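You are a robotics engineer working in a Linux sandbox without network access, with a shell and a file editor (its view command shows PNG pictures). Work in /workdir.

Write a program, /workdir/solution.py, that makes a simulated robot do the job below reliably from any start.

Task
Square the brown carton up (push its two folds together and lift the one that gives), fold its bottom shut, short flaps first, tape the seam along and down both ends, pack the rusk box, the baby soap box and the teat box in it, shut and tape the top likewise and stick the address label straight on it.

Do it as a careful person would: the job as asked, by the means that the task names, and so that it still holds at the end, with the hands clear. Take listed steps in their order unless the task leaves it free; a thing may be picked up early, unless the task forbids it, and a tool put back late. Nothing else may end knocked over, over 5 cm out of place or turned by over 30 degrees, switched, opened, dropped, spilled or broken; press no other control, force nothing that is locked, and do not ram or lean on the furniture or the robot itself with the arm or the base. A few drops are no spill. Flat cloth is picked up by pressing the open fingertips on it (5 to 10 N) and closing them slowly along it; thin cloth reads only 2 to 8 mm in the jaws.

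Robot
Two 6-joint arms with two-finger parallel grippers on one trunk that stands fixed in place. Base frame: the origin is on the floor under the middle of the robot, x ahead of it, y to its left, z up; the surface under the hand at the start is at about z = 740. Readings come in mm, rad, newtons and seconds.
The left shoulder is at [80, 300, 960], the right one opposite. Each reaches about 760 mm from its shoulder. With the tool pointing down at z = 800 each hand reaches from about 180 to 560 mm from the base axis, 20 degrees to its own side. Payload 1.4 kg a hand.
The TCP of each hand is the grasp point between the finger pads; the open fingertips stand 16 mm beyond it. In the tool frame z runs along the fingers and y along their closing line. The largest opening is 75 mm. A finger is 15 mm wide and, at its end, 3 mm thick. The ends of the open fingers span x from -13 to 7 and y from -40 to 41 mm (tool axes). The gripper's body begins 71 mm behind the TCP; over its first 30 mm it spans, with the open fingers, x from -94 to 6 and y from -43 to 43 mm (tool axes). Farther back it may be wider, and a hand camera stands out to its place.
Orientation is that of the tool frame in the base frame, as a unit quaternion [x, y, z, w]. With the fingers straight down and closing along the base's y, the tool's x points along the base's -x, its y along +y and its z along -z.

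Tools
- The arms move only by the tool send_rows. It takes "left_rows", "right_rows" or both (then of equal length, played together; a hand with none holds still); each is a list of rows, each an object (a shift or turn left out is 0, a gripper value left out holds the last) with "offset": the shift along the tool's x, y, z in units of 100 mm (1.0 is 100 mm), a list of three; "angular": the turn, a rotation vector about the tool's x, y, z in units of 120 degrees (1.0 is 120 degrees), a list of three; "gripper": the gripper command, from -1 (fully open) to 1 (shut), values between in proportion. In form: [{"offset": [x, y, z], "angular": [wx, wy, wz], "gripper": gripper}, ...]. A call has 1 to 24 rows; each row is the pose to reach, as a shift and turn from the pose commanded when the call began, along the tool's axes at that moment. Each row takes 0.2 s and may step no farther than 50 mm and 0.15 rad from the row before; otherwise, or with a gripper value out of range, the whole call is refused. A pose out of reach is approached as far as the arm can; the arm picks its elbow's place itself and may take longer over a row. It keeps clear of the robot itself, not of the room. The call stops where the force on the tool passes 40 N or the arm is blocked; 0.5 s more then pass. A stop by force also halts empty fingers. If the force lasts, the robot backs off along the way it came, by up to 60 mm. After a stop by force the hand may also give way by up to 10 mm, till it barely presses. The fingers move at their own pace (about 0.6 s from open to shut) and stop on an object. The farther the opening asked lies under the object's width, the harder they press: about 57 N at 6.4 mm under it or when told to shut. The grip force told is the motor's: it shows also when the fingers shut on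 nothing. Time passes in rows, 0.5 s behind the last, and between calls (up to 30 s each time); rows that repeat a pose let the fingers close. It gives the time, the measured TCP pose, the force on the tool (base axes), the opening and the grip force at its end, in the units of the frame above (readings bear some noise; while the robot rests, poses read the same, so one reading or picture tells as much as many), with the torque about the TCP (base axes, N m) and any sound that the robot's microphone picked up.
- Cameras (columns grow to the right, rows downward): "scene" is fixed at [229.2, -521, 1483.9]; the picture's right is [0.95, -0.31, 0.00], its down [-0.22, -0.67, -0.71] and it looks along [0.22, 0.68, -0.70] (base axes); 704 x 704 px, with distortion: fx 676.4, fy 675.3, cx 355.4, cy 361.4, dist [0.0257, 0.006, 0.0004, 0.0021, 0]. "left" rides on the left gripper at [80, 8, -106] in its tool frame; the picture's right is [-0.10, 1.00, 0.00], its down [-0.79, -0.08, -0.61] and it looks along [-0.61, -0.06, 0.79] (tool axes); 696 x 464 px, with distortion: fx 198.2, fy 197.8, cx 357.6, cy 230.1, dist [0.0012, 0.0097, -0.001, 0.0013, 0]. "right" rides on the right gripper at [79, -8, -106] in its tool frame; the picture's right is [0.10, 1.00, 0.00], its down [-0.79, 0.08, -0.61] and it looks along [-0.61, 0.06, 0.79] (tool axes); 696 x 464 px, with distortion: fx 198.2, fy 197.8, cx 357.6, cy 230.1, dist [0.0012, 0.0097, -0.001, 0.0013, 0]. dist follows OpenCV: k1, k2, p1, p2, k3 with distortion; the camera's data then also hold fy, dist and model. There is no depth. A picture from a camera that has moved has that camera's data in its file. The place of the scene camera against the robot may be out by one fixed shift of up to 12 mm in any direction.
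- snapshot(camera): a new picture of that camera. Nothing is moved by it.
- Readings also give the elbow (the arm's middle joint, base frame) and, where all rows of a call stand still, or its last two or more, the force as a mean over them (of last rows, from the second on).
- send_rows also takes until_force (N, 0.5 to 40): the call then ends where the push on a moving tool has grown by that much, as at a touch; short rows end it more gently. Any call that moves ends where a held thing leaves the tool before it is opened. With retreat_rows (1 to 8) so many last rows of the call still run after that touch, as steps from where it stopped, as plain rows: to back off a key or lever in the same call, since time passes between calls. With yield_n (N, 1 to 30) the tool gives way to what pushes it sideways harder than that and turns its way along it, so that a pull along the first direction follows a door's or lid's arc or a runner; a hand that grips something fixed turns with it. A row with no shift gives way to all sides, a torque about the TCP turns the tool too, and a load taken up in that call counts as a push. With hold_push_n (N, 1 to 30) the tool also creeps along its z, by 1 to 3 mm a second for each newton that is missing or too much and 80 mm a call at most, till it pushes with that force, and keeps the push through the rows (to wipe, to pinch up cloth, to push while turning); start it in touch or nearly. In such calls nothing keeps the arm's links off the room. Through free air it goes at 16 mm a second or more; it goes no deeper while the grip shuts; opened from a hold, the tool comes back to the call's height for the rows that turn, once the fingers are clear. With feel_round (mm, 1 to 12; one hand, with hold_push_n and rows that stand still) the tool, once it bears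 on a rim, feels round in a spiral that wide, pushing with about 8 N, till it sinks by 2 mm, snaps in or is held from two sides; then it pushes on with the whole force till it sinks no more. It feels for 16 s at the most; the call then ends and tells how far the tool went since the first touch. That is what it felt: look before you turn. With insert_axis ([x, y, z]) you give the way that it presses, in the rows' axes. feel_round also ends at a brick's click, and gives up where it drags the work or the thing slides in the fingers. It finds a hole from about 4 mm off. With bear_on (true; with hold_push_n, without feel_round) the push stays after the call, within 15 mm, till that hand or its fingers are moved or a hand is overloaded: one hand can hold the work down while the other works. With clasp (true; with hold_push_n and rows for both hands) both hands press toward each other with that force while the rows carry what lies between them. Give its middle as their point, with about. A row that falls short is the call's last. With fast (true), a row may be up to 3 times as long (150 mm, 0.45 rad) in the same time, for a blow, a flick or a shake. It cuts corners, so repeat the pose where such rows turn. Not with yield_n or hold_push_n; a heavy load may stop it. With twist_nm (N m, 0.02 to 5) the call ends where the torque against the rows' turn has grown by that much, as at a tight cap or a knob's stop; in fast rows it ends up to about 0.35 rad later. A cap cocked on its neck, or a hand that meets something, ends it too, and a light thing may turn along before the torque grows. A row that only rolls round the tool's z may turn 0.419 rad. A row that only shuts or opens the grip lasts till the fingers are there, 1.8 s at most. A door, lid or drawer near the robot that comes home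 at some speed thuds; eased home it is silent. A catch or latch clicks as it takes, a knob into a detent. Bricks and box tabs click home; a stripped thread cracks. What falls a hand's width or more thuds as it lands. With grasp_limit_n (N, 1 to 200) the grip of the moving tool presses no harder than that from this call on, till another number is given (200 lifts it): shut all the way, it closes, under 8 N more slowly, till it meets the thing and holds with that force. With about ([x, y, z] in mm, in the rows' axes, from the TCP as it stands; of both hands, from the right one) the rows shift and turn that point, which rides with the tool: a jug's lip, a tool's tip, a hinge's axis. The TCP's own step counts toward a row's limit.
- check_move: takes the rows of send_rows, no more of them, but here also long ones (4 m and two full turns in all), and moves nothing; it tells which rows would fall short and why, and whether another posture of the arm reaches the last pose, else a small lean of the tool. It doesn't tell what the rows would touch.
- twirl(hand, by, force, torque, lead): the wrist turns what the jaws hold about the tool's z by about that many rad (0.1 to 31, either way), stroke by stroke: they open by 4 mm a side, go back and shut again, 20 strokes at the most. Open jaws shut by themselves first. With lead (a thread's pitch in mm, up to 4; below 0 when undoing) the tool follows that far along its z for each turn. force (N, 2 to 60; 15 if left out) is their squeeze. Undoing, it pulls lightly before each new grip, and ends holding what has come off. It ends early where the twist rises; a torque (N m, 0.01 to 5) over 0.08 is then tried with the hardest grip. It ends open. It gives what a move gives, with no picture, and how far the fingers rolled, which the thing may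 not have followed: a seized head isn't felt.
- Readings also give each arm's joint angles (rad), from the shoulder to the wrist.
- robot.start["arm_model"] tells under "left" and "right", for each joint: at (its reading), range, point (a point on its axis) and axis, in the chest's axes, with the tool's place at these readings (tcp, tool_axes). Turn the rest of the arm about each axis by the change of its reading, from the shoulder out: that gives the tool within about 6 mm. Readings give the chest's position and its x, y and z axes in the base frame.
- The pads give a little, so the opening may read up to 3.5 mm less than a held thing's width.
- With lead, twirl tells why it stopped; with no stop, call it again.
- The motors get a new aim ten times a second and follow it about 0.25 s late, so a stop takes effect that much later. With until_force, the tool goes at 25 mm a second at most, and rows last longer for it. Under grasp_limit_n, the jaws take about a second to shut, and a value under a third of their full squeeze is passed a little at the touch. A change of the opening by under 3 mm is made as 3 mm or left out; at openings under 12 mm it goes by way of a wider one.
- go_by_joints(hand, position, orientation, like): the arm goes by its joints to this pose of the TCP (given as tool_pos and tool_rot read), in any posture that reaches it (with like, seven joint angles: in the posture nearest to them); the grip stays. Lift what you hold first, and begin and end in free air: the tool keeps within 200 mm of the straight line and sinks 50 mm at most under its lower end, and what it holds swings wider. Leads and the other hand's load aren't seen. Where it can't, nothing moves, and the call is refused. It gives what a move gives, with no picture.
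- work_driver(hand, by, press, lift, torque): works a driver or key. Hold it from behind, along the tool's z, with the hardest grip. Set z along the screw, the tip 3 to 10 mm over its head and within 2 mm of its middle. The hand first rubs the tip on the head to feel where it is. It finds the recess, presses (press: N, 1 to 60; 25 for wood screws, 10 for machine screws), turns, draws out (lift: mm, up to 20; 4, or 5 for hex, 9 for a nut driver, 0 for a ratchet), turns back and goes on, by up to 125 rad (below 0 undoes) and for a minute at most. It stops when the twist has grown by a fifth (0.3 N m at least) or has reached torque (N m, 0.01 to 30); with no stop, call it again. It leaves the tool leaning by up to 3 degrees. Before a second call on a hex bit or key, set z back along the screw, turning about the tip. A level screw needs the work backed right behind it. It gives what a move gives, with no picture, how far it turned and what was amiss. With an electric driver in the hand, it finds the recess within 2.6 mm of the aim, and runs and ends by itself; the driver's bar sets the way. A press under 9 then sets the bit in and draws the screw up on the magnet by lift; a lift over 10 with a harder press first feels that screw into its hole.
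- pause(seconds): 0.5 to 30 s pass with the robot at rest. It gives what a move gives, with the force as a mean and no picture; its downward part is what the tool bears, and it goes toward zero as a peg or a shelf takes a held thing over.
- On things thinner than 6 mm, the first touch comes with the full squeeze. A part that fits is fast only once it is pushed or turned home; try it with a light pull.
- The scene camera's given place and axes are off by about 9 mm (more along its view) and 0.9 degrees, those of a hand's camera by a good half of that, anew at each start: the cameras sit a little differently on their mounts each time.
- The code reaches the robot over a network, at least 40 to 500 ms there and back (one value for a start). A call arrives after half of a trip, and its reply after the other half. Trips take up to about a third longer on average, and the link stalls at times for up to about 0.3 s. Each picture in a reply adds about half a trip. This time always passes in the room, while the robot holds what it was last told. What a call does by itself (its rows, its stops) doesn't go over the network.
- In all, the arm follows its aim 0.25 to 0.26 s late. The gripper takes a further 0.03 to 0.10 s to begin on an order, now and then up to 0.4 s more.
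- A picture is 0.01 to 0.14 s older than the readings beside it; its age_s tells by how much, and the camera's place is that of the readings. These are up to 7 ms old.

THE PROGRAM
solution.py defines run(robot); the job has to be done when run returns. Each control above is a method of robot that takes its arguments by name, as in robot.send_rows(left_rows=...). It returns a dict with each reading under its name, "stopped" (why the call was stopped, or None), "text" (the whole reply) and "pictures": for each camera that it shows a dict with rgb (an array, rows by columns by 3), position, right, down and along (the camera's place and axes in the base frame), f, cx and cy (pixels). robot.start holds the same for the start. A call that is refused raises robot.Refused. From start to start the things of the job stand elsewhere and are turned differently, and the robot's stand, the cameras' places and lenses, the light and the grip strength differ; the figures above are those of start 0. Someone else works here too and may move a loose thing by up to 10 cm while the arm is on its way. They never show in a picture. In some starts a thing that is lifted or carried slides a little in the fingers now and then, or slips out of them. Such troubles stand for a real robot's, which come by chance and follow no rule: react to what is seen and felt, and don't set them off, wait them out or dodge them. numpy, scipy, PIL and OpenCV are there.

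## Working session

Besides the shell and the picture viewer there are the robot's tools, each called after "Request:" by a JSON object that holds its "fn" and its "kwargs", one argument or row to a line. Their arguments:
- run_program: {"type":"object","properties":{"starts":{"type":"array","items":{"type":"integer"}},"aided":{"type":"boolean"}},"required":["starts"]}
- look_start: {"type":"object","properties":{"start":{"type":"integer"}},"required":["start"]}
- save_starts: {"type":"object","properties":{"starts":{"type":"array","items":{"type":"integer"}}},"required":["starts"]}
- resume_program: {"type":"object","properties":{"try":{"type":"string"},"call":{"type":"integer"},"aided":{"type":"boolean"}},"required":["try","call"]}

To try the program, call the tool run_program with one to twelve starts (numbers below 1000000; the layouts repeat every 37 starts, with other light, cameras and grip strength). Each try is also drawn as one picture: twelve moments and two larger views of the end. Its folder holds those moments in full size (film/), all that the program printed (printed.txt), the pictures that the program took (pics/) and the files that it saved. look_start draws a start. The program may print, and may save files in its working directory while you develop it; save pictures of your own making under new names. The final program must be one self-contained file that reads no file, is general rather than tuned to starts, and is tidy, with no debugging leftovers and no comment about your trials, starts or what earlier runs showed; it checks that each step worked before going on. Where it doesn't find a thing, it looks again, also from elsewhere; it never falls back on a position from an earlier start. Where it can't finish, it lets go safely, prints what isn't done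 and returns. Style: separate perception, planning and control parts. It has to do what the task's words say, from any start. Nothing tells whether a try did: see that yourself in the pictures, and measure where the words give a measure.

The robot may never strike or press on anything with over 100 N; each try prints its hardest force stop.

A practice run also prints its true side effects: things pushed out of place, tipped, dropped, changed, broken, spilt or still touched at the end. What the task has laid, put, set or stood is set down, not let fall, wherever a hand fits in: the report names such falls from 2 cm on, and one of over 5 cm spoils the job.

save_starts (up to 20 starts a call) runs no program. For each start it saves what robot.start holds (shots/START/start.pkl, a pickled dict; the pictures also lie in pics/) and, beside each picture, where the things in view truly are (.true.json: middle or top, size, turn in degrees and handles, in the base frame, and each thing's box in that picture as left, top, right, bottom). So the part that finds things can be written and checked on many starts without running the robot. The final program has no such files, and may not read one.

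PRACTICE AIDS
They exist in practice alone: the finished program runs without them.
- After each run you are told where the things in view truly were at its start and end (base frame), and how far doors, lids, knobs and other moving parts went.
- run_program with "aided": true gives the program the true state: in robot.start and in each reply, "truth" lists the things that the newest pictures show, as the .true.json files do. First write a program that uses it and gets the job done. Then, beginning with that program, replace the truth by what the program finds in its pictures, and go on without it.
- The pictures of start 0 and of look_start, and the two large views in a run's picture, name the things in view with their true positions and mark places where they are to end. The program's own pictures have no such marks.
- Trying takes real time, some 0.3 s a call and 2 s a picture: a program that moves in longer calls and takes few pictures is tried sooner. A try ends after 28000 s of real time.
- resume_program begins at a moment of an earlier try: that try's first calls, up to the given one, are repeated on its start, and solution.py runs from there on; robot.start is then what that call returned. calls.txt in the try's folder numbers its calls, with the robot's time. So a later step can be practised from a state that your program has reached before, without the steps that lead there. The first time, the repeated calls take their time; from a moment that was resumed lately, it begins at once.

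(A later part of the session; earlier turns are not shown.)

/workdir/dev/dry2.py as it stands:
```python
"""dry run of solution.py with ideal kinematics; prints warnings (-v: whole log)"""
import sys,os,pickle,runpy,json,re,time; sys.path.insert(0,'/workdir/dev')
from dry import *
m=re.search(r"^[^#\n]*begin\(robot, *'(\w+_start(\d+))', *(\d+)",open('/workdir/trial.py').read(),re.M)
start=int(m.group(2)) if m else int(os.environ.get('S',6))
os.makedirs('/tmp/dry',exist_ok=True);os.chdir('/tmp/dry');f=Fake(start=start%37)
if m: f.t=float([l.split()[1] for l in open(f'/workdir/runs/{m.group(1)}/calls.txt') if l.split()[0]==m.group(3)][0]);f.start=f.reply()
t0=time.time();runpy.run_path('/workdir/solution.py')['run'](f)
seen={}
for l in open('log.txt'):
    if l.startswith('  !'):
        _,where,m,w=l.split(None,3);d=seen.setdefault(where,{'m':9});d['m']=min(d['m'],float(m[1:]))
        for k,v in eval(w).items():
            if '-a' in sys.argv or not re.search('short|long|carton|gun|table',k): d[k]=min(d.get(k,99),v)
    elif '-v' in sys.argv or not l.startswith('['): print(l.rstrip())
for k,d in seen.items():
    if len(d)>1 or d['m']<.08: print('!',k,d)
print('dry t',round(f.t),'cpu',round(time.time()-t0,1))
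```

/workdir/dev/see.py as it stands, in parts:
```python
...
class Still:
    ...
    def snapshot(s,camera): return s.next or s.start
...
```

```bash
cd /workdir && cut -c1-220 runs/116_start934567/calls.txt | sed -n 1,110p; cat dev/build.sh; cat trial.py; cat dev/harness.py
```

```text
1 2.4 s send_rows
2 4.0 s send_rows
3 5.9 s send_rows
4 6.3 s snapshot
5 10.9 s send_rows
6 11.4 s snapshot
7 13.8 s send_rows
8 14.3 s snapshot
9 17.5 s send_rows
10 21.2 s send_rows
11 21.7 s snapshot
12 28.0 s send_rows
13 29.6 s send_rows
14 30.0 s snapshot
15 32.9 s send_rows
16 33.4 s snapshot
17 57.5 s send_rows
18 61.5 s send_rows
19 62.0 s snapshot
20 68.1 s send_rows
21 68.6 s snapshot
22 74.1 s send_rows
23 74.5 s snapshot
24 78.4 s send_rows
25 79.0 s snapshot
26 85.1 s send_rows
27 87.0 s send_rows
28 87.5 s snapshot
29 94.2 s send_rows
30 99.3 s send_rows
31 99.7 s snapshot
32 105.7 s send_rows
33 107.8 s send_rows
34 108.2 s snapshot
35 114.2 s send_rows
36 116.5 s send_rows
37 117.0 s snapshot
38 119.9 s send_rows
39 120.3 s snapshot
40 126.4 s send_rows
41 128.8 s send_rows
42 129.3 s snapshot
43 136.0 s send_rows
44 137.8 s send_rows
45 138.2 s snapshot
46 141.1 s send_rows
47 142.3 s send_rows
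48 145.6 s send_rows
49 146.9 s send_rows
50 149.6 s send_rows
51 152.5 s send_rows
52 154.0 s send_rows
53 158.6 s send_rows
54 160.0 s send_rows
55 161.4 s send_rows
56 162.6 s send_rows
57 163.8 s send_rows
58 166.4 s send_rows
59 169.3 s send_rows
60 171.5 s send_rows
61 174.9 s send_rows
62 176.9 s send_rows
63 180.7 s send_rows
64 182.9 s send_rows
65 186.9 s send_rows
66 191.9 s send_rows
67 194.0 s send_rows
68 196.0 s send_rows
69 199.2 s send_rows
70 199.7 s snapshot
71 206.8 s send_rows
72 209.0 s send_rows
73 209.5 s snapshot
74 212.8 s send_rows
75 213.3 s snapshot
76 220.1 s send_rows
77 221.4 s send_rows
78 221.9 s snapshot
79 228.9 s send_rows
80 230.3 s send_rows
81 230.8 s snapshot
82 233.5 s send_rows
83 235.2 s send_rows
84 239.8 s send_rows
85 243.0 s send_rows
86 243.5 s snapshot
87 249.5 s send_rows
88 251.7 s send_rows
89 252.2 s snapshot
90 254.8 s send_rows
91 255.3 s snapshot
92 285.2 s send_rows
93 285.7 s snapshot
94 292.8 s send_rows
95 294.4 s send_rows
96 295.0 s snapshot
97 300.2 s send_rows
98 302.2 s send_rows
99 302.7 s snapshot
100 304.9 s send_rows
101 306.1 s send_rows
102 309.2 s send_rows
103 312.6 s send_rows
104 315.6 s send_rows
105 317.1 s send_rows
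106 321.4 s send_rows
107 322.7 s send_rows
108 326.4 s send_rows
109 328.3 s send_rows
110 331.0 s send_rows
#!/bin/bash
# build.sh: src + harness + trial.py -> solution.py ; with args also a dry run
cd /workdir; for f in src/[a-h]_*.py dev/harness.py trial.py; do cat $f; echo; echo; done > solution.py
python3 dev/dry2.py "$@"
def trial(robot): stages(begin(robot), "find", "pack the rusk")
# ---- development harness (not part of the final program)
import os, sys, pickle, builtins, traceback
DRY = os.getcwd().startswith('/tmp/dry')
np.set_printoptions(precision=1, suppress=True, linewidth=200)
LOG = open('log.txt', 'w'); CALLS = open('who.txt', 'w')
def log(*a): builtins.print(*a, file=LOG, flush=True)
def ints(v): return str(np.round(v).astype(int).tolist()).replace(' ', '')
class Spy:
    def __init__(s, robot, n): s.r = robot; s.n = n; s.start = s.last = robot.start; s.Refused = robot.Refused; s.truth = {}; s.keep(robot.start)
    def keep(s, r):
        s.last = r; s.t = r.get('t', s.__dict__.get('t', 0))
        s.now = {t['name'].replace('brown carton ', ''): t for t in r.get('truth') or []}
        for k, t in s.now.items(): s.truth[k] = dict(t, t=s.t)
        return r
    def __getattr__(s, name):
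        def call(**k):
            job = s.__dict__.get('job')
            if job and not DRY: os.makedirs('st', exist_ok=True); pickle.dump(state_of(job), open(f'st/{s.n}.pkl', 'wb'))
            s.n += 1; r = s.keep(getattr(s.r, name)(**k)); f = sys._getframe(); who = []
            while f:
                if isinstance(f.f_locals.get('self'), Job) or f.f_code.co_name == 'trial': who.append(f'{f.f_code.co_name}:{f.f_lineno}')
                f = f.f_back
            builtins.print(s.n, f'{s.t:.0f}', name, *who[:2], r.get('stopped') or '', *[l for l in r.get('text', '').split('\n') if l.startswith('heard')], file=CALLS, flush=True)
            return r
        return call
def shot(job, cam, name):
    p = job.arms.picture(cam); a = job.arms
    if not DRY:
        pickle.dump(dict(p, read=dict(a.reading), opening=dict(a.opening), truth=a.robot.now), open(name + '.pkl', 'wb')); cv2.imwrite(name + '.png', p['rgb'][:, :, ::-1])
    return p
def true_carton(T, guess):
    if not ('left wall' in T and 'right wall' in T):
        c = T.get('brown carton')
        if not c: return None
        d = toward(c['yaw']); d = d * np.sign(d @ guess[:3, 0]); n = np.cross(Z, d); m = np.array(c['centre'])
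        return pose(m + n * 76.75 * np.sign(n @ (guess[:3, 3] - m)), frame(Z, d))
    a, c = [np.array(T[k]['centre']) for k in ('left wall', 'right wall')]; d = toward(T['brown carton']['yaw']) if 'brown carton' in T else unit((c - a) * [1, 1, 0])
    return pose((a + c) / 2, frame(Z, d * np.sign(d @ guess[:3, 0])))
def note(job, tag='', snap=None, cam='scene'):
    a = job.arms; s = a.robot
    if snap: shot(job, cam, snap)
    T = s.now; ab = lambda k: ''.join(w[0] for w in k.split()[:2]); out = []
    if DRY: T = {}
    for h in HANDS:
        F = a.push(h); e = tip_of(a.read[h]) - tip_of(a.aim[h])
        if np.linalg.norm(e) > 3: out.append(f'{h[0].upper()}e{ints(e)}F{ints(F)}')
    out += [f'w{a.opening[h]:.1f}' for h in HANDS if 'pinch' in str(tag)]
    out += [f"{ab(k)}={T[k]['now']:.0f}" for k in sorted(T) if ('flap' in k and abs(T[k]['now']) > 3) or k == 'left wall']
    c = T.get('brown carton')
    if c and job.room.carton and c['tilt'] > 60:
        C = job.room.carton.pose; D = true_carton(T, C)
        out.append(f"d{ints(app(inv(C), D[:3, 3]))} {wrap(facing(D) - facing(C)):.1f}deg t{c['tilt']}")
    elif c: out.append(f"{ints(c['centre'])} y{c['yaw']:.0f} t{c['tilt']}")
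    log(f'[{s.t:.0f}] {tag}', *out, *a.heard[getattr(a, 'told', 0):]); a.told = len(a.heard)
def gun_note(job, w):
    a = job.arms; C = job.room.carton.pose; G = a.read[RIGHT] @ inv(a.held[RIGHT].grip); t = a.robot.now.get('blue tape gun')
    c = a.robot.now.get('brown carton'); log(f'[{a.robot.t:.0f}] {w} roller{ints(app(inv(C) @ G, ROLLER))} n{np.degrees(np.arctan2(-G[:3, 0] @ C[:3, 0], -G[2, 0])):.0f}', ints(C[:3, :3].T @ (t['centre'] - G[:3, 3])) if t else '', 'd' + ints(app(inv(C), true_carton(a.robot.now, C)[:3, 3])) if c else '', *[l[7:] for l in a.heard[getattr(a, 'told', 0):]]); a.told = len(a.heard)
TN = {'stuck label': 'address label', 'label': 'address label', 'gun': 'blue tape gun', 'carton': 'brown carton'}
def vision_miss(eyes, name, T):
    if name != 'carton':
        t = T.get(TN.get(name, name)); C = eyes.pose_of(name)
        return t and f"{ints(C[:3, 3] - t['centre'])}{wrap(heading(C[:3, 0]) - t['yaw'] + 90 * ('label' in name), 180):.0f}"
    P = np.array([b[0][:3, 3] for b in eyes.room.carton.panels()]); e = {}
    for k, t in T.items():
        if k == 'brown carton' or 'wall' in k or 'flap' in k:
            Q = P[::3] if 'flap' not in k else np.delete(P, slice(0, 12, 3), 0); d = Q - t['centre']; e[k] = d[np.linalg.norm(d, axis=1).argmin()]
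    if e: m = np.median([*e.values()], 0); return f"{ints(m)}~{max(np.linalg.norm(v - m) for v in e.values()):.0f}"
def sight_note(eyes, view, name, fits): eyes.fits.append([100 * f[2] for f in fits])
_sight = Eyes.sight
def noted_sight(eyes, views, name, span=0, turn=0, scatter=1):
    if DRY: return True
    r = eyes.arms.robot; eyes.fits = []
    for view in views: pickle.dump(dict(state_of(r.job), view={k: v for k, v in vars(view).items() if k not in ('rgb', 'tone')}, truth=view.truth, args=(name, span, turn)), open(f'v/{view.n}_{name[:4]}{span or ""}.pkl', 'wb'))
    ok = _sight(eyes, views, name, span, turn, scatter); f = sys._getframe()
    while (not isinstance(f.f_locals.get('self'), Job) or f.f_code.co_name in ('reach_for', 'approach', 'pinch')) and f.f_code.co_name not in ('trial', 'survey'): f = f.f_back
    c = eyes.room.carton
    if span: log(f'@{view.n} {f.f_code.co_name} {view.hand[0]} {name[:4]}', ints(eyes.fits[0] if len(views) == 1 else [max(q) for q in eyes.fits]), vision_miss(eyes, name, r.now if len(views) == 1 else r.truth) if ok else 'NO', ints([c.skew, *c.flaps.values()]) if name == 'carton' and len(views) == 1 else '')
    return ok
def place_note(eyes, name, hand, q, ch):
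    r = eyes.arms.robot; f = sys._getframe()
    while not isinstance(f.f_locals.get('self'), Job) or f.f_code.co_name in ('reach_for', 'pinch'): f = f.f_back
    if not DRY: log(f'@{r.n} glance {f.f_code.co_name} {hand[0]} {name[:4]}', ints(eyes.fits[-1]), ints(ch[:2]), vision_miss(eyes, name, r.now))
Eyes.fits = []
_view = Eyes.view
def noted_view(eyes, hand, target):
    v = _view(eyes, hand, target); r = eyes.arms.robot; v.n, v.truth = r.n, r.now
    if not DRY: os.makedirs('v', exist_ok=True); cv2.imwrite(f'v/{r.n}.png', v.rgb[:, :, ::-1])
    return v
Eyes.view = noted_view
Eyes.sight = noted_sight
def state_of(job):
    d = {k: v for k, v in job.__dict__.items() if k not in ('room', 'arms', 'eyes')}
    if d.get('layout'): d['layout'] = {k: v for k, v in vars(d['layout']).items() if k != 'room'}
    return dict(job=d, things=job.room.things, carton=job.room.carton and job.room.carton.__dict__, aim=job.arms.aim, bias=job.arms.bias, held=job.arms.held, command=job.arms.command, errors={h: c.errors for h, c in job.arms.calibration.items()}, doubt=job.eyes.doubt)
def mark(job, name):
    n = job.arms.robot.n; log(f'== {name}: call {n} t {job.arms.robot.t:.0f}')
    pickle.dump(state_of(job), open(f'state_{n}.pkl', 'wb'))
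def restore(job, st):
    job.__dict__.update(st['job']); job.room.things = st['things']; a = job.arms
    if st['job'].get('layout'): job.layout = Layout.__new__(Layout); vars(job.layout).update(st['job']['layout'], room=job.room)
    if st['carton']: job.room.carton = Carton(None, 0); job.room.carton.__dict__.update(st['carton'])
    a.bias, a.held, a.command = st['bias'], st.get('held', {}), dict(st.get('command', st['aim']))
    for h in HANDS: a.recalibrate(h, Calibration(h, st['errors'][h]) if 'errors' in st else a.calibration[h])
    if 'doubt' in st: job.eyes.doubt = st['doubt']
def begin(robot, run=None, call=0):
    job = Job(Spy(robot, call))
    f = f'/workdir/runs/{run}/state_{call}.pkl'; job.arms.robot.job = job
    if not os.path.exists(f): f = f'/workdir/runs/{run}/st/{call}.pkl'
    if run and os.path.exists(f):
        restore(job, pickle.load(open(f, 'rb')))
    if DRY:
        if run: job.arms.robot.r.T = dict(job.arms.command); job.arms.read = dict(job.arms.aim)
        play = job.arms.play
        def checked(paths, jaws=None, **k):
            a = job.arms; n = max(map(len, paths.values())); w = {}; m = 9; keep = dict(a.read)
            for i in range(n):
                a.read.update({h: p[min(i, len(p) - 1)] for h, p in paths.items()})
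                for h in paths:
                    op = dict(a.opening)
                    if (jaws or {}).get(h) is not None and i > 2: a.opening[h] = jaws[h]
                    c = a.clearance(h); a.opening = op; m = min(m, leeway(h, a.read[h]))
                    for nm, v in zip(c.names, c(joints(h, a.read[h]))[0]): w[h[0] + ':' + nm] = min(w.get(h[0] + ':' + nm, 99), v)
            a.read = keep; w = {k: round(float(v)) for k, v in w.items() if v < 8}
            if w or m < .06:
                f = sys._getframe()
                while not isinstance(f.f_locals.get('self'), Job) and f.f_code.co_name != 'trial': f = f.f_back
                log(f'  ! {f.f_code.co_name}:{f.f_lineno} m{m:.2f} {w}')
            return play(paths, jaws, **k)
        job.arms.play = checked
    return job
def things6(job):
    for k, c, size, yaw in (('rusk box', (286, 178, 760), (125, 55, 40), -86), ('baby soap box', (391, 177, 756), (85, 55, 32), -88), ('teat box', (388, 361, 760), (90, 48, 40), 9), ('feeder', (546, 190, 777), (118, 120, 75), 0), ('label', (520, 190, 815), (114, 76, 1), 0), ('gun', (414, -451, 769), SIZES['gun'], -6)):
        job.room.things[k] = block(pose(c, rot(Z, yaw)), size)
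    job.room.things['instructions'] = block(pose((712, -66, 872), rot(Y, 28)), (6, 420, 300))
def run(robot):
    try: trial(robot)
    except Exception as e: log("FAIL", repr(e), *[f"{f.name}:{f.lineno}" for f in traceback.extract_tb(e.__traceback__)[3:]])
def tumble_note(job, C):
    T = job.arms.robot.now
    if not DRY: log('    ', *[k + ints(app(inv(C), T[k]['centre'])) for k in ('left wall', 'right wall', 'back wall', 'brown carton') if k in T])
def things_true(job):
    T = job.arms.robot.truth; l = T['address label']; T.setdefault('label feeder', dict(l, centre=np.add(l['centre'], 26 * toward(l['yaw'] + 90) - 38 * Z), size=(120, 118, 75)))
    for k, name in (('rusk box',) * 2, ('baby soap box',) * 2, ('teat box',) * 2, ('feeder', 'label feeder'), ('label', 'address label')):
        job.room.things[k] = block(pose(T[name]['centre'], rot(Z, T[name]['yaw'])), T[name]['size'])
    F = job.room.things['feeder'][0] @ pose((0, 0, 0), rot(Z, 90))
    job.room.things['instructions'] = block(F @ pose((166, -256, 95), rot(Y, 28)), (6, 420, 300))
    job.room.things['gun'] = block(F @ pose((-132, -650, -8)), SIZES['gun'])

def fold_note(job, F, tag):
    a = job.arms; T = a.robot.now; c = T.get('brown carton', {}); w = next((abs(T[k]['now'] - o) for k, o in (('left wall', 0), ('right wall', 0), ('back wall', 180)) if k in T), 0)
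    log(f'[{a.robot.t:.0f}]', tag, f'L{ints(tip_of(a.read[LEFT]) - tip_of(fold_stop(F, 0, 0)))}F{ints(a.push(LEFT)[1:])}' if tag < 75 else '', f'Re{ints(tip_of(a.read[RIGHT]) - tip_of(fold_lift(F, tag)))}F{ints(a.push(RIGHT)[1:])}', f'w{w:.0f} t{c.get("tilt")}', ints(app(inv(F), c['centre'])) if c else '', c.get('yaw'))
def flat_true(job):
    T = job.arms.robot.truth; c = T.get('brown carton')
    F = pose((*c['centre'][:2], TABLE), rot(Z, c['yaw'] + 90)) if c else pose((T['right wall']['centre'][0], T['right wall']['centre'][1] + 185, TABLE))
    job.room.carton = Carton(lying_pose(F, 2), True); job.room.carton.skew = 88.0
if DRY:
    def dry_discover(eyes, view, name):
        r = eyes.room; T = eyes.arms.robot.truth; at = lambda t, d=0: pose((*t['centre'][:2], TABLE), rot(Z, t['yaw'] + d)); F = at(T['brown carton'], 90)
        r.lay_out(name, F if name == 'carton' else at(T['address label'], 90) if name == 'label' else at(T[name]) if name in GOODS else F @ pose((63, -443, 0), rot(Z, 12))); return True
    Eyes.discover = dry_discover
    Eyes.learn = lambda *a: None
    Eyes.is_in_place = lambda *a: True

def stages(job, first='find', last='put'):
    S = steps_of(job); N = list(S); at = lambda w: next(i for i, n in enumerate(N) if re.search(w, n))
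    for name in N[at(first):at(last) + 1]:
        if not job.attempt(name, S[name]): return log('FAIL gave up', name)
        mark(job, name)
def trouble_note(job, e):
    log(f'TROUBLE @{job.arms.robot.n}', str(e)[:150], *[f"{f.name}:{f.lineno}" for f in traceback.extract_tb(e.__traceback__)[1:]])
    if not DRY: shot(job, 'scene', f'trouble{job.arms.robot.n}')
def grip_note(eyes, hand, q, grip):
    a = eyes.arms; h = a.held[hand]; t = next((v for k, v in a.robot.now.items() if k.endswith(h.name)), None); T = a.read[hand]
    e = lambda g: ints(T[:3, :3].T @ (t['centre'] - (T @ inv(g))[:3, 3])) if t and not DRY else ''
    c = change_from(np.eye(4), inv(grip) @ h.grip); eyes.fits.clear()
    log(f'@{a.robot.n} grip {h.name[:4]} q{100 * q:.0f} slide', ints(c[[0, 2, 4]]), 'miss', e(h.grip), '>', e(grip))

def tape_note(eyes, view, cover):
    if not DRY: log(f'@{view.n} tape {view.hand[0]} {cover:.2f}')
def push(self, hand):
    """The force that the fingertips exert, reckoned from how far the joints trail their aims."""
    q = joints(hand, self.read[hand])
    weight = 1 / np.array([1, 1, 1, 0.15, 0.15, 0.15])
    torque = (joints(hand, self.aim[hand]) - q) * JOINT_STIFFNESS
    return np.linalg.lstsq(jacobian(hand, q, tip_of(self.read[hand])) * weight[:, None], torque * weight, rcond=None)[0]


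Arms.push = push
def layout_note(T, margins): log('place', margins.__name__[:4], ints(T[:2, 3]), round(facing(T)), ints(list(margins(T))))
```

```bash
cd /workdir && cat > solution.py <<'EOF'
def run(robot):
    r = robot.start
    print({k: r[k] for k in r if k.startswith(('right_tool', 'right_contact', 'left_tool_pos', 'left_contact', 't')) and k not in ('text', 'truth')})
    for cam in ('scene', 'right', 'left'):
        r = robot.snapshot(camera=cam)
        if cam != 'left':
            for t in r.get('truth') or []:
                if 'flap' not in t['name'] and 'carton' in t['name']:
                    print(cam, t['name'], t['centre'], t.get('yaw'), t.get('tilt'), t.get('now'))
EOF
grep -n -A22 "^def fold_lift" src/f_poses.py; grep -n -A14 "^def fold_load" src/f_poses.py;  grep -n -A10 "^def fold_stop" src/f_poses.py; grep -n -A10 "^def lying_pose" src/*.py;  grep -n -A8 "^def footing" src/*.py
```

```text
34:def fold_lift(F, deg, off=0, height=0):
35-    """The right fingertips' edge in the crease of the fold that gives."""
36-    point = (-32, -off - HALF_LENGTH - 2 * HALF_WIDTH * cosd(deg), CARD + 2 * HALF_WIDTH * sind(deg) + height)
37-    return F @ put(point, rot(X, 25) @ down(), (0, 3, 16))
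38-
39-
40-def fold_load(F, deg):
41-    across = np.interp(deg, (10, 30, 50, 70, 90, 110, 135), (14, 11, 8, 7.5, 4, 0, -2))
42-    return F[:3, :3] @ (0, across, np.interp(deg, (10, 30, 50, 70, 85, 100, 135), (1, 0, -3, -8, -17, -12, -7)))
43-
44-
45-def facing(C):
46-    return heading(-C[:3, 0]) % 360
47-
48-
49-def flap_pinch(C, side, deg, slant, along, out, turn):
50-    """Jaws round a flap, the fingers in its plane and slanted toward its x."""
51-    z = X * sind(slant) - Y * cosd(slant)
52-    return flap_frame(C, side, deg) @ put((along, out, 0), frame(z, turn * np.cross(Z, z)))
53-
54-
55-def roof_pinch(C):
56-    """The left jaws on the flap that is uppermost while the carton lies."""
40:def fold_load(F, deg):
41-    across = np.interp(deg, (10, 30, 50, 70, 90, 110, 135), (14, 11, 8, 7.5, 4, 0, -2))
42-    return F[:3, :3] @ (0, across, np.interp(deg, (10, 30, 50, 70, 85, 100, 135), (1, 0, -3, -8, -17, -12, -7)))
43-
44-
45-def facing(C):
46-    return heading(-C[:3, 0]) % 360
47-
48-
49-def flap_pinch(C, side, deg, slant, along, out, turn):
50-    """Jaws round a flap, the fingers in its plane and slanted toward its x."""
51-    z = X * sind(slant) - Y * cosd(slant)
52-    return flap_frame(C, side, deg) @ put((along, out, 0), frame(z, turn * np.cross(Z, z)))
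53-
54-
29:def fold_stop(F, off, height, lean=28):
30-    """The left fingertips on the table, beside the fold that stays down."""
31-    return F @ put((-32, HALF_LENGTH + 6 + off, height), rot(X, -lean) @ down(), (0, 3, 16))
32-
33-
34-def fold_lift(F, deg, off=0, height=0):
35-    """The right fingertips' edge in the crease of the fold that gives."""
36-    point = (-32, -off - HALF_LENGTH - 2 * HALF_WIDTH * cosd(deg), CARD + 2 * HALF_WIDTH * sind(deg) + height)
37-    return F @ put(point, rot(X, 25) @ down(), (0, 3, 16))
38-
39-
src/c_room.py:45:def lying_pose(F, deg):
src/c_room.py-46-    """The carton on its front wall, opened by deg; F lies under that wall's middle, with x toward the top."""
src/c_room.py-47-    return F @ pose((0, -HALF_WIDTH * cosd(deg), CARD + HALF_WIDTH * sind(deg)), frame(-X, -Y))
src/c_room.py-48-
src/c_room.py-49-
src/c_room.py-50-def shadow(T):
src/c_room.py-51-    """The level frame on the table under a pose."""
src/c_room.py-52-    return pose((*T[:2, 3], TABLE), rot(Z, heading(T[:3, 0])))
src/c_room.py-53-
src/c_room.py-54-
src/c_room.py-55-class Carton:
src/f_poses.py:13:def footing(carton):
src/f_poses.py-14-    """The frame on the table under the lying carton's front wall."""
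src/f_poses.py-15-    return carton.pose @ inv(lying_pose(np.eye(4), 90 - carton.skew))
src/f_poses.py-16-
src/f_poses.py-17-
src/f_poses.py-18-def pad_touches(hand, T, point):
src/f_poses.py-19-    """Ways for a hand's pads to bear from above on a point of a thing at T; all in the thing's frame."""
src/f_poses.py-20-    return [inv(T) @ put(app(T, point), aimed(tilt, yaw - 90 * SIDE[hand], roll))
src/f_poses.py-21-            for tilt in (25, 15, 34) for yaw in (0, -20, 20, -40, 40, -70, 70) for roll in (-90, 90)]
```

Request:
{"fn": "resume_program", "kwargs": {
  "try": "116_start934567",
  "call": 62,
  "aided": true
}}

```text
start 934567: the program crashed; ended at 178 s after 1 calls; force stops 0; side effects: carton right is still touched; carton left is still touched; picture: runs/118_start934567/film.png
truly, at the start (base frame, mm): brown carton middle [486.0, -45.0, 742.0], turned -90.0 degrees; rusk box middle [374.0, 173.0, 760.0], turned -95.0 degrees; brown carton inside top [441.0, -45.0, 818.0], turned -90.0 degrees; baby soap box middle [491.0, 170.0, 756.0], turned -90.0 degrees; teat box middle [464.0, 338.0, 760.0], turned -71.0 degrees; address label middle [620.0, 190.0, 815.0], turned -90.0 degrees; brown carton front bottom flap middle [397.0, -45.0, 742.0], turned to 0.0 degrees (shut 90.0, open 0.0); brown carton left bottom flap middle [401.0, -10.0, 748.0], turned to 0.0 degrees (shut 90.0, open 0.0); brown carton back bottom flap middle [397.0, -195.0, 751.0], turned to 0.0 degrees (shut 90.0, open 0.0); brown carton right bottom flap middle [401.0, -230.0, 744.0], turned to -0.0 degrees (shut 90.0, open 0.0); brown carton left wall middle [486.0, -10.0, 748.0], turned to 2.0 degrees (shut 90.0, open 0.0); brown carton back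 wall middle [486.0, -195.0, 751.0], turned to 178.0 degrees (shut 90.0, open 0.0); brown carton right wall middle [486.0, -230.0, 744.0], turned to 2.0 degrees (shut 90.0, open 0.0); brown carton left top flap middle [571.0, -10.0, 748.0], turned to 0.0 degrees (shut 90.0, open 0.0); brown carton front top flap middle [575.0, -45.0, 742.0], turned to 0.0 degrees (shut 90.0, open 0.0); brown carton back top flap middle [575.0, -195.0, 751.0], turned to 0.0 degrees (shut 90.0, open 0.0)
truly, at the end (base frame, mm): brown carton middle [489.0, -62.0, 743.0], turned -90.0 degrees; rusk box middle [374.0, 173.0, 760.0], turned -95.0 degrees; brown carton inside top [444.0, -63.0, 820.0], turned -90.0 degrees; baby soap box middle [491.0, 170.0, 756.0], turned -90.0 degrees; teat box middle [464.0, 338.0, 760.0], turned -71.0 degrees; address label middle [620.0, 190.0, 815.0], turned -90.0 degrees; brown carton left wall middle [488.0, 50.0, 821.0], turned to 90.2 degrees (shut 90.0, open 0.0); brown carton left bottom flap middle [403.0, 49.0, 821.0], turned to 0.0 degrees (shut 90.0, open 0.0); brown carton right wall middle [489.0, -174.0, 819.0], turned to 90.1 degrees (shut 90.0, open 0.0); brown carton right bottom flap middle [404.0, -174.0, 818.0], turned to -0.0 degrees (shut 90.0, open 0.0); brown carton back wall middle [489.0, -63.0, 897.0], turned to 89.9 degrees (shut 90.0, open 0.0); brown carton back bottom flap middle [400.0, -63.0, 897.0], turned to 0.0 degrees (shut 90.0, open 0.0); brown carton front bottom flap middle [400.0, -62.0, 743.0], turned to 0.0 degrees (shut 90.0, open 0.0); brown carton left top flap middle [573.0, 50.0, 821.0], turned to 0.0 degrees (shut 90.0, open 0.0); brown carton right top flap middle [574.0, -174.0, 818.0], turned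 to -0.0 degrees (shut 90.0, open 0.0); brown carton front top flap middle [578.0, -61.0, 743.0], turned to 0.1 degrees (shut 90.0, open 0.0)
truly, parts that move: brown carton front bottom flap turns from 90 (shut) to 0 (open) degrees: 0 at the start, 0 to 0 on the way, 0 at the end; brown carton left bottom flap turns from 90 (shut) to 0 (open) degrees: 0 at the start, 0 to 0 on the way, 0 at the end; brown carton back bottom flap turns from 90 (shut) to 0 (open) degrees: 0 at the start, 0 to 0 on the way, 0 at the end; brown carton right bottom flap turns from 90 (shut) to 0 (open) degrees: -0 at the start, -0 to -0 on the way, -0 at the end; brown carton left wall turns from 90 (shut) to 0 (open) degrees: 2 at the start, 2 to 90.2 on the way, 90.2 at the end; brown carton back wall turns from 90 (shut) to 0 (open) degrees: 178 at the start, 89.9 to 178 on the way, 89.9 at the end; brown carton right wall turns from 90 (shut) to 0 (open) degrees: 2 at the start, 2 to 90.1 on the way, 90.1 at the end; brown carton left top flap turns from 90 (shut) to 0 (open) degrees: 0 at the start, 0 to 0 on the way, 0 at the end
{'t': 176.9, 'left_tool_pos': [452.3, 52.5, 751.7], 'left_contact_force': [-2.1, 7.1, 11.6], 'right_tool_pos': [446.8, -182.1, 905.2], 'right_tool_rot': [0.025, 0.973, 0.231, -0.011], 'right_contact_force': [-2.8, -2.6, 17.9]}
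scene brown carton [489.0, -62.0, 743.0] -90.0 1 None
Traceback (most recent call last):
  File "solution.py", line 9, in run
    print(cam, t['name'], t['centre'], t.get('yaw'), t.get('tilt'), t.get('now'))
                          ~^^^^^^^^^^
KeyError: 'centre'
```

Request:
{"fn": "resume_program", "kwargs": {
  "try": "116_start934567",
  "call": 64,
  "aided": true
}}

```text
start 934567: the program ran to its end; ended at 185 s after 3 calls; force stops 0; side effects: carton right is still touched; picture: runs/119_start934567/film.png
truly, at the start (base frame, mm): brown carton middle [486.0, -45.0, 742.0], turned -90.0 degrees; rusk box middle [374.0, 173.0, 760.0], turned -95.0 degrees; brown carton inside top [441.0, -45.0, 818.0], turned -90.0 degrees; baby soap box middle [491.0, 170.0, 756.0], turned -90.0 degrees; teat box middle [464.0, 338.0, 760.0], turned -71.0 degrees; address label middle [620.0, 190.0, 815.0], turned -90.0 degrees; brown carton front bottom flap middle [397.0, -45.0, 742.0], turned to 0.0 degrees (shut 90.0, open 0.0); brown carton left bottom flap middle [401.0, -10.0, 748.0], turned to 0.0 degrees (shut 90.0, open 0.0); brown carton back bottom flap middle [397.0, -195.0, 751.0], turned to 0.0 degrees (shut 90.0, open 0.0); brown carton right bottom flap middle [401.0, -230.0, 744.0], turned to -0.0 degrees (shut 90.0, open 0.0); brown carton left wall middle [486.0, -10.0, 748.0], turned to 2.0 degrees (shut 90.0, open 0.0); brown carton back wall middle [486.0, -195.0, 751.0], turned to 178.0 degrees (shut 90.0, open 0.0); brown carton right wall middle [486.0, -230.0, 744.0], turned to 2.0 degrees (shut 90.0, open 0.0); brown carton left top flap middle [571.0, -10.0, 748.0], turned to 0.0 degrees (shut 90.0, open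 0.0); brown carton front top flap middle [575.0, -45.0, 742.0], turned to 0.0 degrees (shut 90.0, open 0.0); brown carton back top flap middle [575.0, -195.0, 751.0], turned to 0.0 degrees (shut 90.0, open 0.0)
truly, at the end (base frame, mm): brown carton middle [489.0, -61.0, 742.0], turned -90.0 degrees; rusk box middle [374.0, 173.0, 760.0], turned -95.0 degrees; baby soap box middle [491.0, 170.0, 756.0], turned -90.0 degrees; teat box middle [464.0, 338.0, 760.0], turned -71.0 degrees; address label middle [620.0, 190.0, 815.0], turned -90.0 degrees; brown carton right wall middle [489.0, -154.0, 817.0], turned to 104.6 degrees (shut 90.0, open 0.0); brown carton right bottom flap middle [404.0, -155.0, 817.0], turned to -0.0 degrees (shut 90.0, open 0.0); brown carton back wall middle [489.0, -24.0, 891.0], turned to 75.4 degrees (shut 90.0, open 0.0); brown carton back bottom flap middle [400.0, -24.0, 891.0], turned to 0.0 degrees (shut 90.0, open 0.0); brown carton right top flap middle [574.0, -154.0, 817.0], turned to -0.0 degrees (shut 90.0, open 0.0); brown carton back top flap middle [578.0, -23.0, 891.0], turned to 0.0 degrees (shut 90.0, open 0.0); brown carton front bottom flap middle [400.0, -62.0, 742.0], turned to 0.0 degrees (shut 90.0, open 0.0); brown carton left wall middle [488.0, 69.0, 816.0], turned to 104.6 degrees (shut 90.0, open 0.0); brown carton left bottom flap middle [403.0, 69.0, 816.0], turned to 0.0 degrees (shut 90.0, open 0.0); brown carton left top flap middle [573.0, 70.0, 816.0], turned to 0.0 degrees (shut 90.0, open 0.0); label feeder middle [646.0, 190.0, 777.0], turned -90.0 degrees
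truly, parts that move: brown carton front bottom flap turns from 90 (shut) to 0 (open) degrees: 0 at the start, 0 to 0 on the way, 0 at the end; brown carton left bottom flap turns from 90 (shut) to 0 (open) degrees: 0 at the start, 0 to 0 on the way, 0 at the end; brown carton back bottom flap turns from 90 (shut) to 0 (open) degrees: 0 at the start, 0 to 0 on the way, 0 at the end; brown carton right bottom flap turns from 90 (shut) to 0 (open) degrees: -0 at the start, -0 to -0 on the way, -0 at the end; brown carton left wall turns from 90 (shut) to 0 (open) degrees: 2 at the start, 2 to 104.6 on the way, 104.6 at the end; brown carton back wall turns from 90 (shut) to 0 (open) degrees: 178 at the start, 75.4 to 178 on the way, 75.4 at the end; brown carton right wall turns from 90 (shut) to 0 (open) degrees: 2 at the start, 2 to 104.6 on the way, 104.6 at the end; brown carton left top flap turns from 90 (shut) to 0 (open) degrees: 0 at the start, 0 to 0 on the way, 0 at the end
{'t': 182.9, 'left_tool_pos': [452.4, 230.7, 915.9], 'left_contact_force': [-6.2, -1.1, -1.4], 'right_tool_pos': [447.5, -144.8, 902.3], 'right_tool_rot': [0.024, 0.971, 0.237, -0.008], 'right_contact_force': [-6.9, 0.3, 9.1]}
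scene brown carton [489.0, -61.0, 742.0] -90.0 0 None
scene brown carton right wall [489.0, -154.0, 817.0] None None 104.6
scene brown carton back wall [489.0, -24.0, 891.0] None None 75.4
scene brown carton left wall [488.0, 69.0, 816.0] None None 104.6
right brown carton [489.0, -61.0, 742.0] -90.0 0 None
right brown carton right wall [489.0, -154.0, 817.0] None None 104.6
right brown carton back wall [489.0, -24.0, 891.0] None None 75.4
right brown carton left wall [488.0, 69.0, 816.0] None None 104.6
```

Request:
{"fn": "resume_program", "kwargs": {
  "try": "116_start934567",
  "call": 65,
  "aided": true
}}

```text
start 934567: the program crashed; ended at 188 s after 1 calls; force stops 0; side effects: carton right is still touched; picture: runs/120_start934567/film.png
truly, at the start (base frame, mm): brown carton middle [486.0, -45.0, 742.0], turned -90.0 degrees; rusk box middle [374.0, 173.0, 760.0], turned -95.0 degrees; brown carton inside top [441.0, -45.0, 818.0], turned -90.0 degrees; baby soap box middle [491.0, 170.0, 756.0], turned -90.0 degrees; teat box middle [464.0, 338.0, 760.0], turned -71.0 degrees; address label middle [620.0, 190.0, 815.0], turned -90.0 degrees; brown carton front bottom flap middle [397.0, -45.0, 742.0], turned to 0.0 degrees (shut 90.0, open 0.0); brown carton left bottom flap middle [401.0, -10.0, 748.0], turned to 0.0 degrees (shut 90.0, open 0.0); brown carton back bottom flap middle [397.0, -195.0, 751.0], turned to 0.0 degrees (shut 90.0, open 0.0); brown carton right bottom flap middle [401.0, -230.0, 744.0], turned to -0.0 degrees (shut 90.0, open 0.0); brown carton left wall middle [486.0, -10.0, 748.0], turned to 2.0 degrees (shut 90.0, open 0.0); brown carton back wall middle [486.0, -195.0, 751.0], turned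 to 178.0 degrees (shut 90.0, open 0.0); brown carton right wall middle [486.0, -230.0, 744.0], turned to 2.0 degrees (shut 90.0, open 0.0); brown carton left top flap middle [571.0, -10.0, 748.0], turned to 0.0 degrees (shut 90.0, open 0.0); brown carton front top flap middle [575.0, -45.0, 742.0], turned to 0.0 degrees (shut 90.0, open 0.0); brown carton back top flap middle [575.0, -195.0, 751.0], turned to 0.0 degrees (shut 90.0, open 0.0)
truly, at the end (base frame, mm): brown carton middle [492.0, 26.0, 742.0], turned -94.0 degrees; rusk box middle [371.0, 208.0, 760.0], turned -89.0 degrees; brown carton inside top [448.0, 29.0, 818.0], turned -94.0 degrees; baby soap box middle [493.0, 183.0, 756.0], turned -94.0 degrees; teat box middle [464.0, 338.0, 760.0], turned -71.0 degrees; address label middle [620.0, 190.0, 815.0], turned -90.0 degrees; brown carton right wall middle [485.0, -84.0, 819.0], turned to 91.6 degrees (shut 90.0, open 0.0); brown carton right bottom flap middle [400.0, -78.0, 819.0], turned to -0.0 degrees (shut 90.0, open 0.0); brown carton right top flap middle [570.0, -89.0, 819.0], turned to -0.0 degrees (shut 90.0, open 0.0); brown carton left bottom flap middle [415.0, 144.0, 819.0], turned to 1.7 degrees (shut 90.0, open 0.0); brown carton back wall middle [492.0, 30.0, 895.0], turned to 88.4 degrees (shut 90.0, open 0.0); brown carton back bottom flap middle [404.0, 36.0, 895.0], turned to 0.0 degrees (shut 90.0, open 0.0); brown carton left wall middle [500.0, 140.0, 819.0], turned to 91.6 degrees (shut 90.0, open 0.0); brown carton front bottom flap middle [404.0, 32.0, 742.0], turned to 0.0 degrees (shut 90.0, open 0.0); brown carton back top flap middle [581.0, 25.0, 895.0], turned to 0.0 degrees (shut 90.0, open 0.0); brown carton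 left top flap middle [584.0, 130.0, 819.0], turned to 6.0 degrees (shut 90.0, open 0.0)
truly, parts that move: brown carton front bottom flap turns from 90 (shut) to 0 (open) degrees: 0 at the start, 0 to 0 on the way, 0 at the end; brown carton left bottom flap turns from 90 (shut) to 0 (open) degrees: 0 at the start, 0 to 1.7 on the way, 1.7 at the end; brown carton back bottom flap turns from 90 (shut) to 0 (open) degrees: 0 at the start, 0 to 0 on the way, 0 at the end; brown carton right bottom flap turns from 90 (shut) to 0 (open) degrees: -0 at the start, -0 to -0 on the way, -0 at the end; brown carton left wall turns from 90 (shut) to 0 (open) degrees: 2 at the start, 2 to 104.6 on the way, 91.6 at the end; brown carton back wall turns from 90 (shut) to 0 (open) degrees: 178 at the start, 75.4 to 178 on the way, 88.4 at the end; brown carton right wall turns from 90 (shut) to 0 (open) degrees: 2 at the start, 2 to 104.6 on the way, 91.6 at the end; brown carton left top flap turns from 90 (shut) to 0 (open) degrees: 0 at the start, 0 to 6 on the way, 6 at the end
{'t': 186.9, 'left_tool_pos': [452.4, 230.7, 915.9], 'left_contact_force': [-6.4, -1.1, -1.4], 'right_tool_pos': [445.8, -86.6, 842.1], 'right_tool_rot': [0.02, 0.985, 0.168, -0.006], 'right_contact_force': [-8.8, -6.0, 2.0]}
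scene brown carton [492.0, 26.0, 742.0] -94.0 0 None
Traceback (most recent call last):
  File "solution.py", line 9, in run
    print(cam, t['name'], t['centre'], t.get('yaw'), t.get('tilt'), t.get('now'))
                          ~^^^^^^^^^^
KeyError: 'centre'
```

```bash
cd /workdir && cp solution.py dev/peek.py && cp dev/final_v3.py solution.py
```

```text
(no output)
```

```bash
cd /workdir && sed -n 1,215p src/d_control.py; cat dev/sub.py; cat dev/logs.sh; sed -n 1,40p dev/dry2.py
```

```text
# ----------------------------------------------------------------- control

PARKED = {LEFT: pose((330, 330, 960), down(0)), RIGHT: pose((380, -380, 930), down(0))}
MOST_WIND_UP = np.array([7, 7, 5, 2.8, 2.8, 1.0]) / JOINT_STIFFNESS


def in_steps(ways, step, turn):
    """Cuts the hands' ways, each a list of poses from where it is, into equally many steps of at most this length and turn."""
    paths = {hand: [] for hand in ways}
    for i in range(1, max(map(len, ways.values()))):
        legs = {hand: (way[min(i, len(way)) - 1], way[min(i, len(way) - 1)]) for hand, way in ways.items()}
        count = 1 + int(max(max(np.divide(gap(*leg), (step, turn))) for leg in legs.values()))
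        for hand, leg in legs.items():
            paths[hand] += [between(*leg, (k + 1) / count) for k in range(count)]
    return paths


class Arms:
    """Moves both arms by poses in the base frame and keeps their readings."""

    def __init__(self, robot, room):
        self.robot, self.room = robot, room
        self.calibration = {hand: Calibration(hand) for hand in HANDS}
        self.reading, self.read, self.angles, self.opening, self.heard = {}, {}, {}, {}, []
        self.adrift = set()
        self.absorb(robot.start)
        self.command, self.aim = dict(self.reading), dict(self.read)
        self.bias = {hand: np.zeros(6) for hand in HANDS}
        self.held = {}

    def absorb(self, reply):
        for hand in HANDS:
            if hand + "_tool_pos" in reply:
                self.reading[hand] = pose(reply[hand + "_tool_pos"], Rotation.from_quat(reply[hand + "_tool_rot"]).as_matrix())
                self.read[hand] = self.calibration[hand].true(self.reading[hand])
                self.angles[hand], self.opening[hand] = reply[hand + "_joint angles"], reply[hand + "_width"]
        self.heard += [line for line in reply.get("text", "").split("\n") if line.startswith("heard")]
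        return reply

    def call(self, control, **arguments):
        try:
            return self.absorb(getattr(self.robot, control)(**arguments))
        except self.robot.Refused as refusal:
            raise Trouble(refusal) from None

    def recalibrate(self, hand, calibration):
        self.calibration[hand] = calibration
        self.read[hand], self.aim[hand] = calibration.true(self.reading[hand]), calibration.true(self.command[hand])

    def rows(self, hand, path, opening):
        rows = []
        for T in path:
            step = inv(self.command[hand]) @ T
            rows.append({"offset": (step[:3, 3] / 100).tolist(), "angular": (rotvec(step[:3, :3]) / np.radians(120)).tolist()})
            if opening is not None and hand not in self.held:
                rows[-1]["gripper"] = float(np.clip(1 - opening / 37.5, -1, 1))
        return rows

    def play(self, paths, jaws=None, **options):
        """Sends each hand through its poses, one row each, going on after a row that falls only slightly short."""
        ways = {hand: [self.command[hand], *map(self.calibration[hand].command, path)] for hand, path in paths.items()}
        commands = in_steps(ways, 49, 0.148)
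        while any(commands.values()):
            rows = {hand + "_rows": self.rows(hand, path[:24], (jaws or {}).get(hand)) for hand, path in commands.items()}
            reply = self.call("send_rows", **rows, **options)
            short = re.search(r"\w+ hand out of reach.*?row (\d+).*?short by ([\d.]+) mm and ([\d.]+) rad", reply["text"])
            if reply["stopped"] or short:
                self.adrift |= set(HANDS)
            if reply["stopped"] or short and (float(short[2]) > 3 or float(short[3]) > 0.06):
                self.command, self.aim = dict(self.reading), dict(self.read)
                raise Trouble(reply["stopped"] or short[0])
            done = int(short[1]) if short else 24
            for hand, path in commands.items():
                self.command[hand], commands[hand] = path[:done][-1], path[done:]
                self.aim[hand] = self.calibration[hand].true(self.command[hand]) if commands[hand] else paths[hand][-1]

    def regain(self, hand):
        """After a stop the commanded pose is known only roughly; an absolute move in free air makes it exact again."""
        if hand in self.adrift:
            T = self.command[hand]
            with suppress(Trouble):
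                self.call("go_by_joints", hand=hand, position=T[:3, 3].tolist(), like=list(self.angles[hand]),
                          orientation=Rotation.from_matrix(T[:3, :3]).as_quat().tolist())
                self.adrift.remove(hand)
            log('regain', hand, hand in self.adrift, change_from(T, self.reading[hand]).round(1))

    def lines(self, goals, step=25, turn=0.12, jaws=None, **options):
        """Straight moves of one hand or both through their lists of poses."""
        ways = {hand: [self.aim[hand]] + (way if isinstance(way, list) else [way]) for hand, way in goals.items()}
        self.play(in_steps(ways, step, turn), jaws, **options)

    def line(self, hand, way, jaws=None, **options):
        self.lines({hand: way}, jaws={hand: jaws}, **options)

    def grip(self, hand, opening, **options):
        self.play({hand: [self.aim[hand]]}, {hand: opening}, **options)

    def take_up(self, hand, name, grip):
        """Notes that a thing now goes with a hand; grip is the hand's pose in the thing's frame."""
        width = min(self.opening[hand], SIZES[name][1])
        self.held[hand] = SimpleNamespace(name=name, grip=grip, origin=self.room.things.pop(name)[0], width=width)

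    def load(self, hand):
        return load_balls(self.held[hand].name, self.held[hand].grip) if hand in self.held else ()

    def clearance(self, hand, opening=0):
        other = OTHER[hand]
        balls = {h: np.array([*hand_balls(max(self.opening[h], opening * (h == hand))), *self.load(h)]) for h in HANDS}
        return Clearance(hand, balls[hand], self.room.blocks(), arm_balls(other, joints(other, self.read[other]), balls[other]))

    def travel(self, hand, T, jaws=None, step=40, turn=0.14):
        """Takes a hand to a pose through free air, round whatever is in the way."""
        if leeway(hand, T) < 0:
            raise Trouble(f"out of the {hand} arm's reach")
        self.regain(hand)
        if near(self.aim[hand], T, 1, 0.01):
            return
        way = plan_path(self.clearance(hand, jaws or 0), joints(hand, self.aim[hand]), joints(hand, T))
        path = []
        for a, b in zip(way, way[1:]):
            probe = tool_pose(hand, np.linspace(a, b, 11))
            count = 1 + int(10 * max(max(np.divide(gap(A, B), (step, turn))) for A, B in zip(probe, probe[1:])))
            path += [*tool_pose(hand, np.linspace(a, b, count + 1)), tool_pose(hand, b)][1:]
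        self.bias[hand] = np.zeros(6)
        self.play({hand: path[:-1]}, {hand: jaws})
        self.regain(hand)

    def park(self, hand):
        self.travel(hand, PARKED[hand], jaws=0)

    def withdraw(self, hand):
        """Takes a hand out of touch, along its fingers or upward, whichever leaves it more room."""
        def room(end):
            return sum(min(margin(hand, [between(T, end, f)], self.room.blocks(), self.load(hand)), 20) for f in (0.3, 0.6, 1))

        T = self.read[hand]
        best = max((T, backed(T, 45), raised(T, 45), raised(backed(T, 30), 30)), key=room)
        self.line(hand, [T, T, best], jaws=max(self.opening[hand] + 12, 20) * (self.opening[hand] > 1), step=8)

    def leaning(self, hand, T, loads=()):
        """The aim that puts the soft arm at T while it exerts the loads."""
        q = joints(hand, T)
        if leeway(hand, T) < -0.1:
            raise Trouble(f"out of the {hand} arm's reach")
        return tool_pose(hand, q + np.clip(wind_up(hand, q, loads) + self.bias[hand], -MOST_WIND_UP, MOST_WIND_UP))

    def servo(self, hand, T, loads=(), along=None, within=4.0, tries=2, step=6, turn=0.06):
        """Moves to T under the expected loads and makes up for what the joints give way; tells the miss."""
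        for _ in range(tries):
            self.lines({hand: self.leaning(hand, T, loads), **(along or {})}, step, turn)
            error = joints(hand, T) - joints(hand, self.read[hand])
            self.bias[hand] = np.clip(self.bias[hand] + 0.7 * error, -MOST_WIND_UP, MOST_WIND_UP)
            miss = np.linalg.norm(tip_of(T) - tip_of(self.read[hand]))
            if miss < within:
                break
        return miss

    def settle(self, hand, T):
        """Moves to T in free air and makes up for the height that the joints' friction leaves it off."""
        self.line(hand, T, step=5)
        for _ in range(3):
            miss = T[2, 3] - self.read[hand][2, 3]
            if abs(miss) > 0.7:
                self.line(hand, raised(self.aim[hand], miss))

    def feel_down(self, hand, T, step=5):
        """Presses lightly on what is thought to lie under the tool at T; tells how much higher it is."""
        for depth in range(step, 16, step):
            self.line(hand, raised(T, -depth), step=5)
            found = tip_of(self.read[hand])[2] - tip_of(T)[2]
            if found + depth > 3.5:
                break
        return found

    def lift(self, hand, height):
        self.line(hand, eased(hand, raised(self.aim[hand], height)), step=15)

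    def lower(self, hand, T):
        """Goes down to T, but no farther than till what the hand holds bears on something."""
        start = self.aim[hand]
        depth = start[2, 3] - T[2, 3]
        for height in [h for h in (40, 32, 24, 16, 8) if h < depth - 4] + [0]:
            self.line(hand, between(T, start, height / depth), step=10)
            if self.read[hand][2, 3] > self.aim[hand][2, 3] + 5:
                break
        log('lowered', height, round(self.read[hand][2, 3] - self.aim[hand][2, 3], 1))

    def picture(self, camera):
        return self.call("snapshot", camera=camera)["pictures"][camera]
import re
def sub(f,a,b):
    f=path(f)
    s=open(f).read();assert a in s,a;open(f,'w').write(s.replace(a,b))
def redef(f,name,text):
    """replace a def (top level or method) by text"""
    f=path(f)
    s=open(f).read();m=re.search(r'^( *)def '+name+r'\(.*?(?=^\1(?:def |class |[A-Z#@])|^\S|\Z)',s,re.S|re.M) if False else None
    L=s.split('\n');i=next(k for k,l in enumerate(L) if re.match(r' *def '+name+r'\(',l));ind=len(L[i])-len(L[i].lstrip())
    j=next((k for k in range(i+1,len(L)) if L[k].strip() and len(L[k])-len(L[k].lstrip())<=ind),len(L))
    while not L[j-1].strip(): j-=1
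    open(f,'w').write('\n'.join(L[:i]+text.strip('\n').split('\n')+L[j:]))
def add(f,text):
    f=path(f);s=open(f).read().rstrip('\n');open(f,'w').write(s+'\n'+text.rstrip('\n')+'\n')
def path(f):
    import glob
    return f if '/' in f else sorted(glob.glob('/workdir/src/'+f[0]+'_*.py'))[len(f)>1 and f[1]=='z']
#!/bin/bash
# logs.sh [RUN]: logs of all starts of a run, sightings of one picture on one line
n=${1:-$(ls /workdir/runs | sort -V | tail -1 | cut -d_ -f1)}
for d in /workdir/runs/${n}_start*; do echo "# $(basename $d)"; awk '{ if ($1 ~ /^@/ && $1==p) {$1="";$2="";$3=""; sub(/^ +/,""); printf " | %s",$0} else {printf "\n%s",$0; p=$1} } END {print ""}' $d/log.txt | grep -v '^$' | grep -E "${2:-.}"; tail -4 $d/printed.txt; done
"""dry run of solution.py with ideal kinematics; prints warnings (-v: whole log)"""
import sys,os,pickle,runpy,json,re,time; sys.path.insert(0,'/workdir/dev')
from dry import *
m=re.search(r"^[^#\n]*begin\(robot, *'(\w+_start(\d+))', *(\d+)",open('/workdir/trial.py').read(),re.M)
start=int(m.group(2)) if m else int(os.environ.get('S',6))
os.makedirs('/tmp/dry',exist_ok=True);os.chdir('/tmp/dry');f=Fake(start=start%37)
if m: f.t=float([l.split()[1] for l in open(f'/workdir/runs/{m.group(1)}/calls.txt') if l.split()[0]==m.group(3)][0]);f.start=f.reply()
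t0=time.time();runpy.run_path('/workdir/solution.py')['run'](f)
seen={}
for l in open('log.txt'):
    if l.startswith('  !'):
        _,where,m,w=l.split(None,3);d=seen.setdefault(where,{'m':9});d['m']=min(d['m'],float(m[1:]))
        for k,v in eval(w).items():
            if '-a' in sys.argv or not re.search('short|long|carton|gun|table',k): d[k]=min(d.get(k,99),v)
    elif '-v' in sys.argv or not l.startswith('['): print(l.rstrip())
for k,d in seen.items():
    if len(d)>1 or d['m']<.08: print('!',k,d)
print('dry t',round(f.t),'cpu',round(time.time()-t0,1))
```

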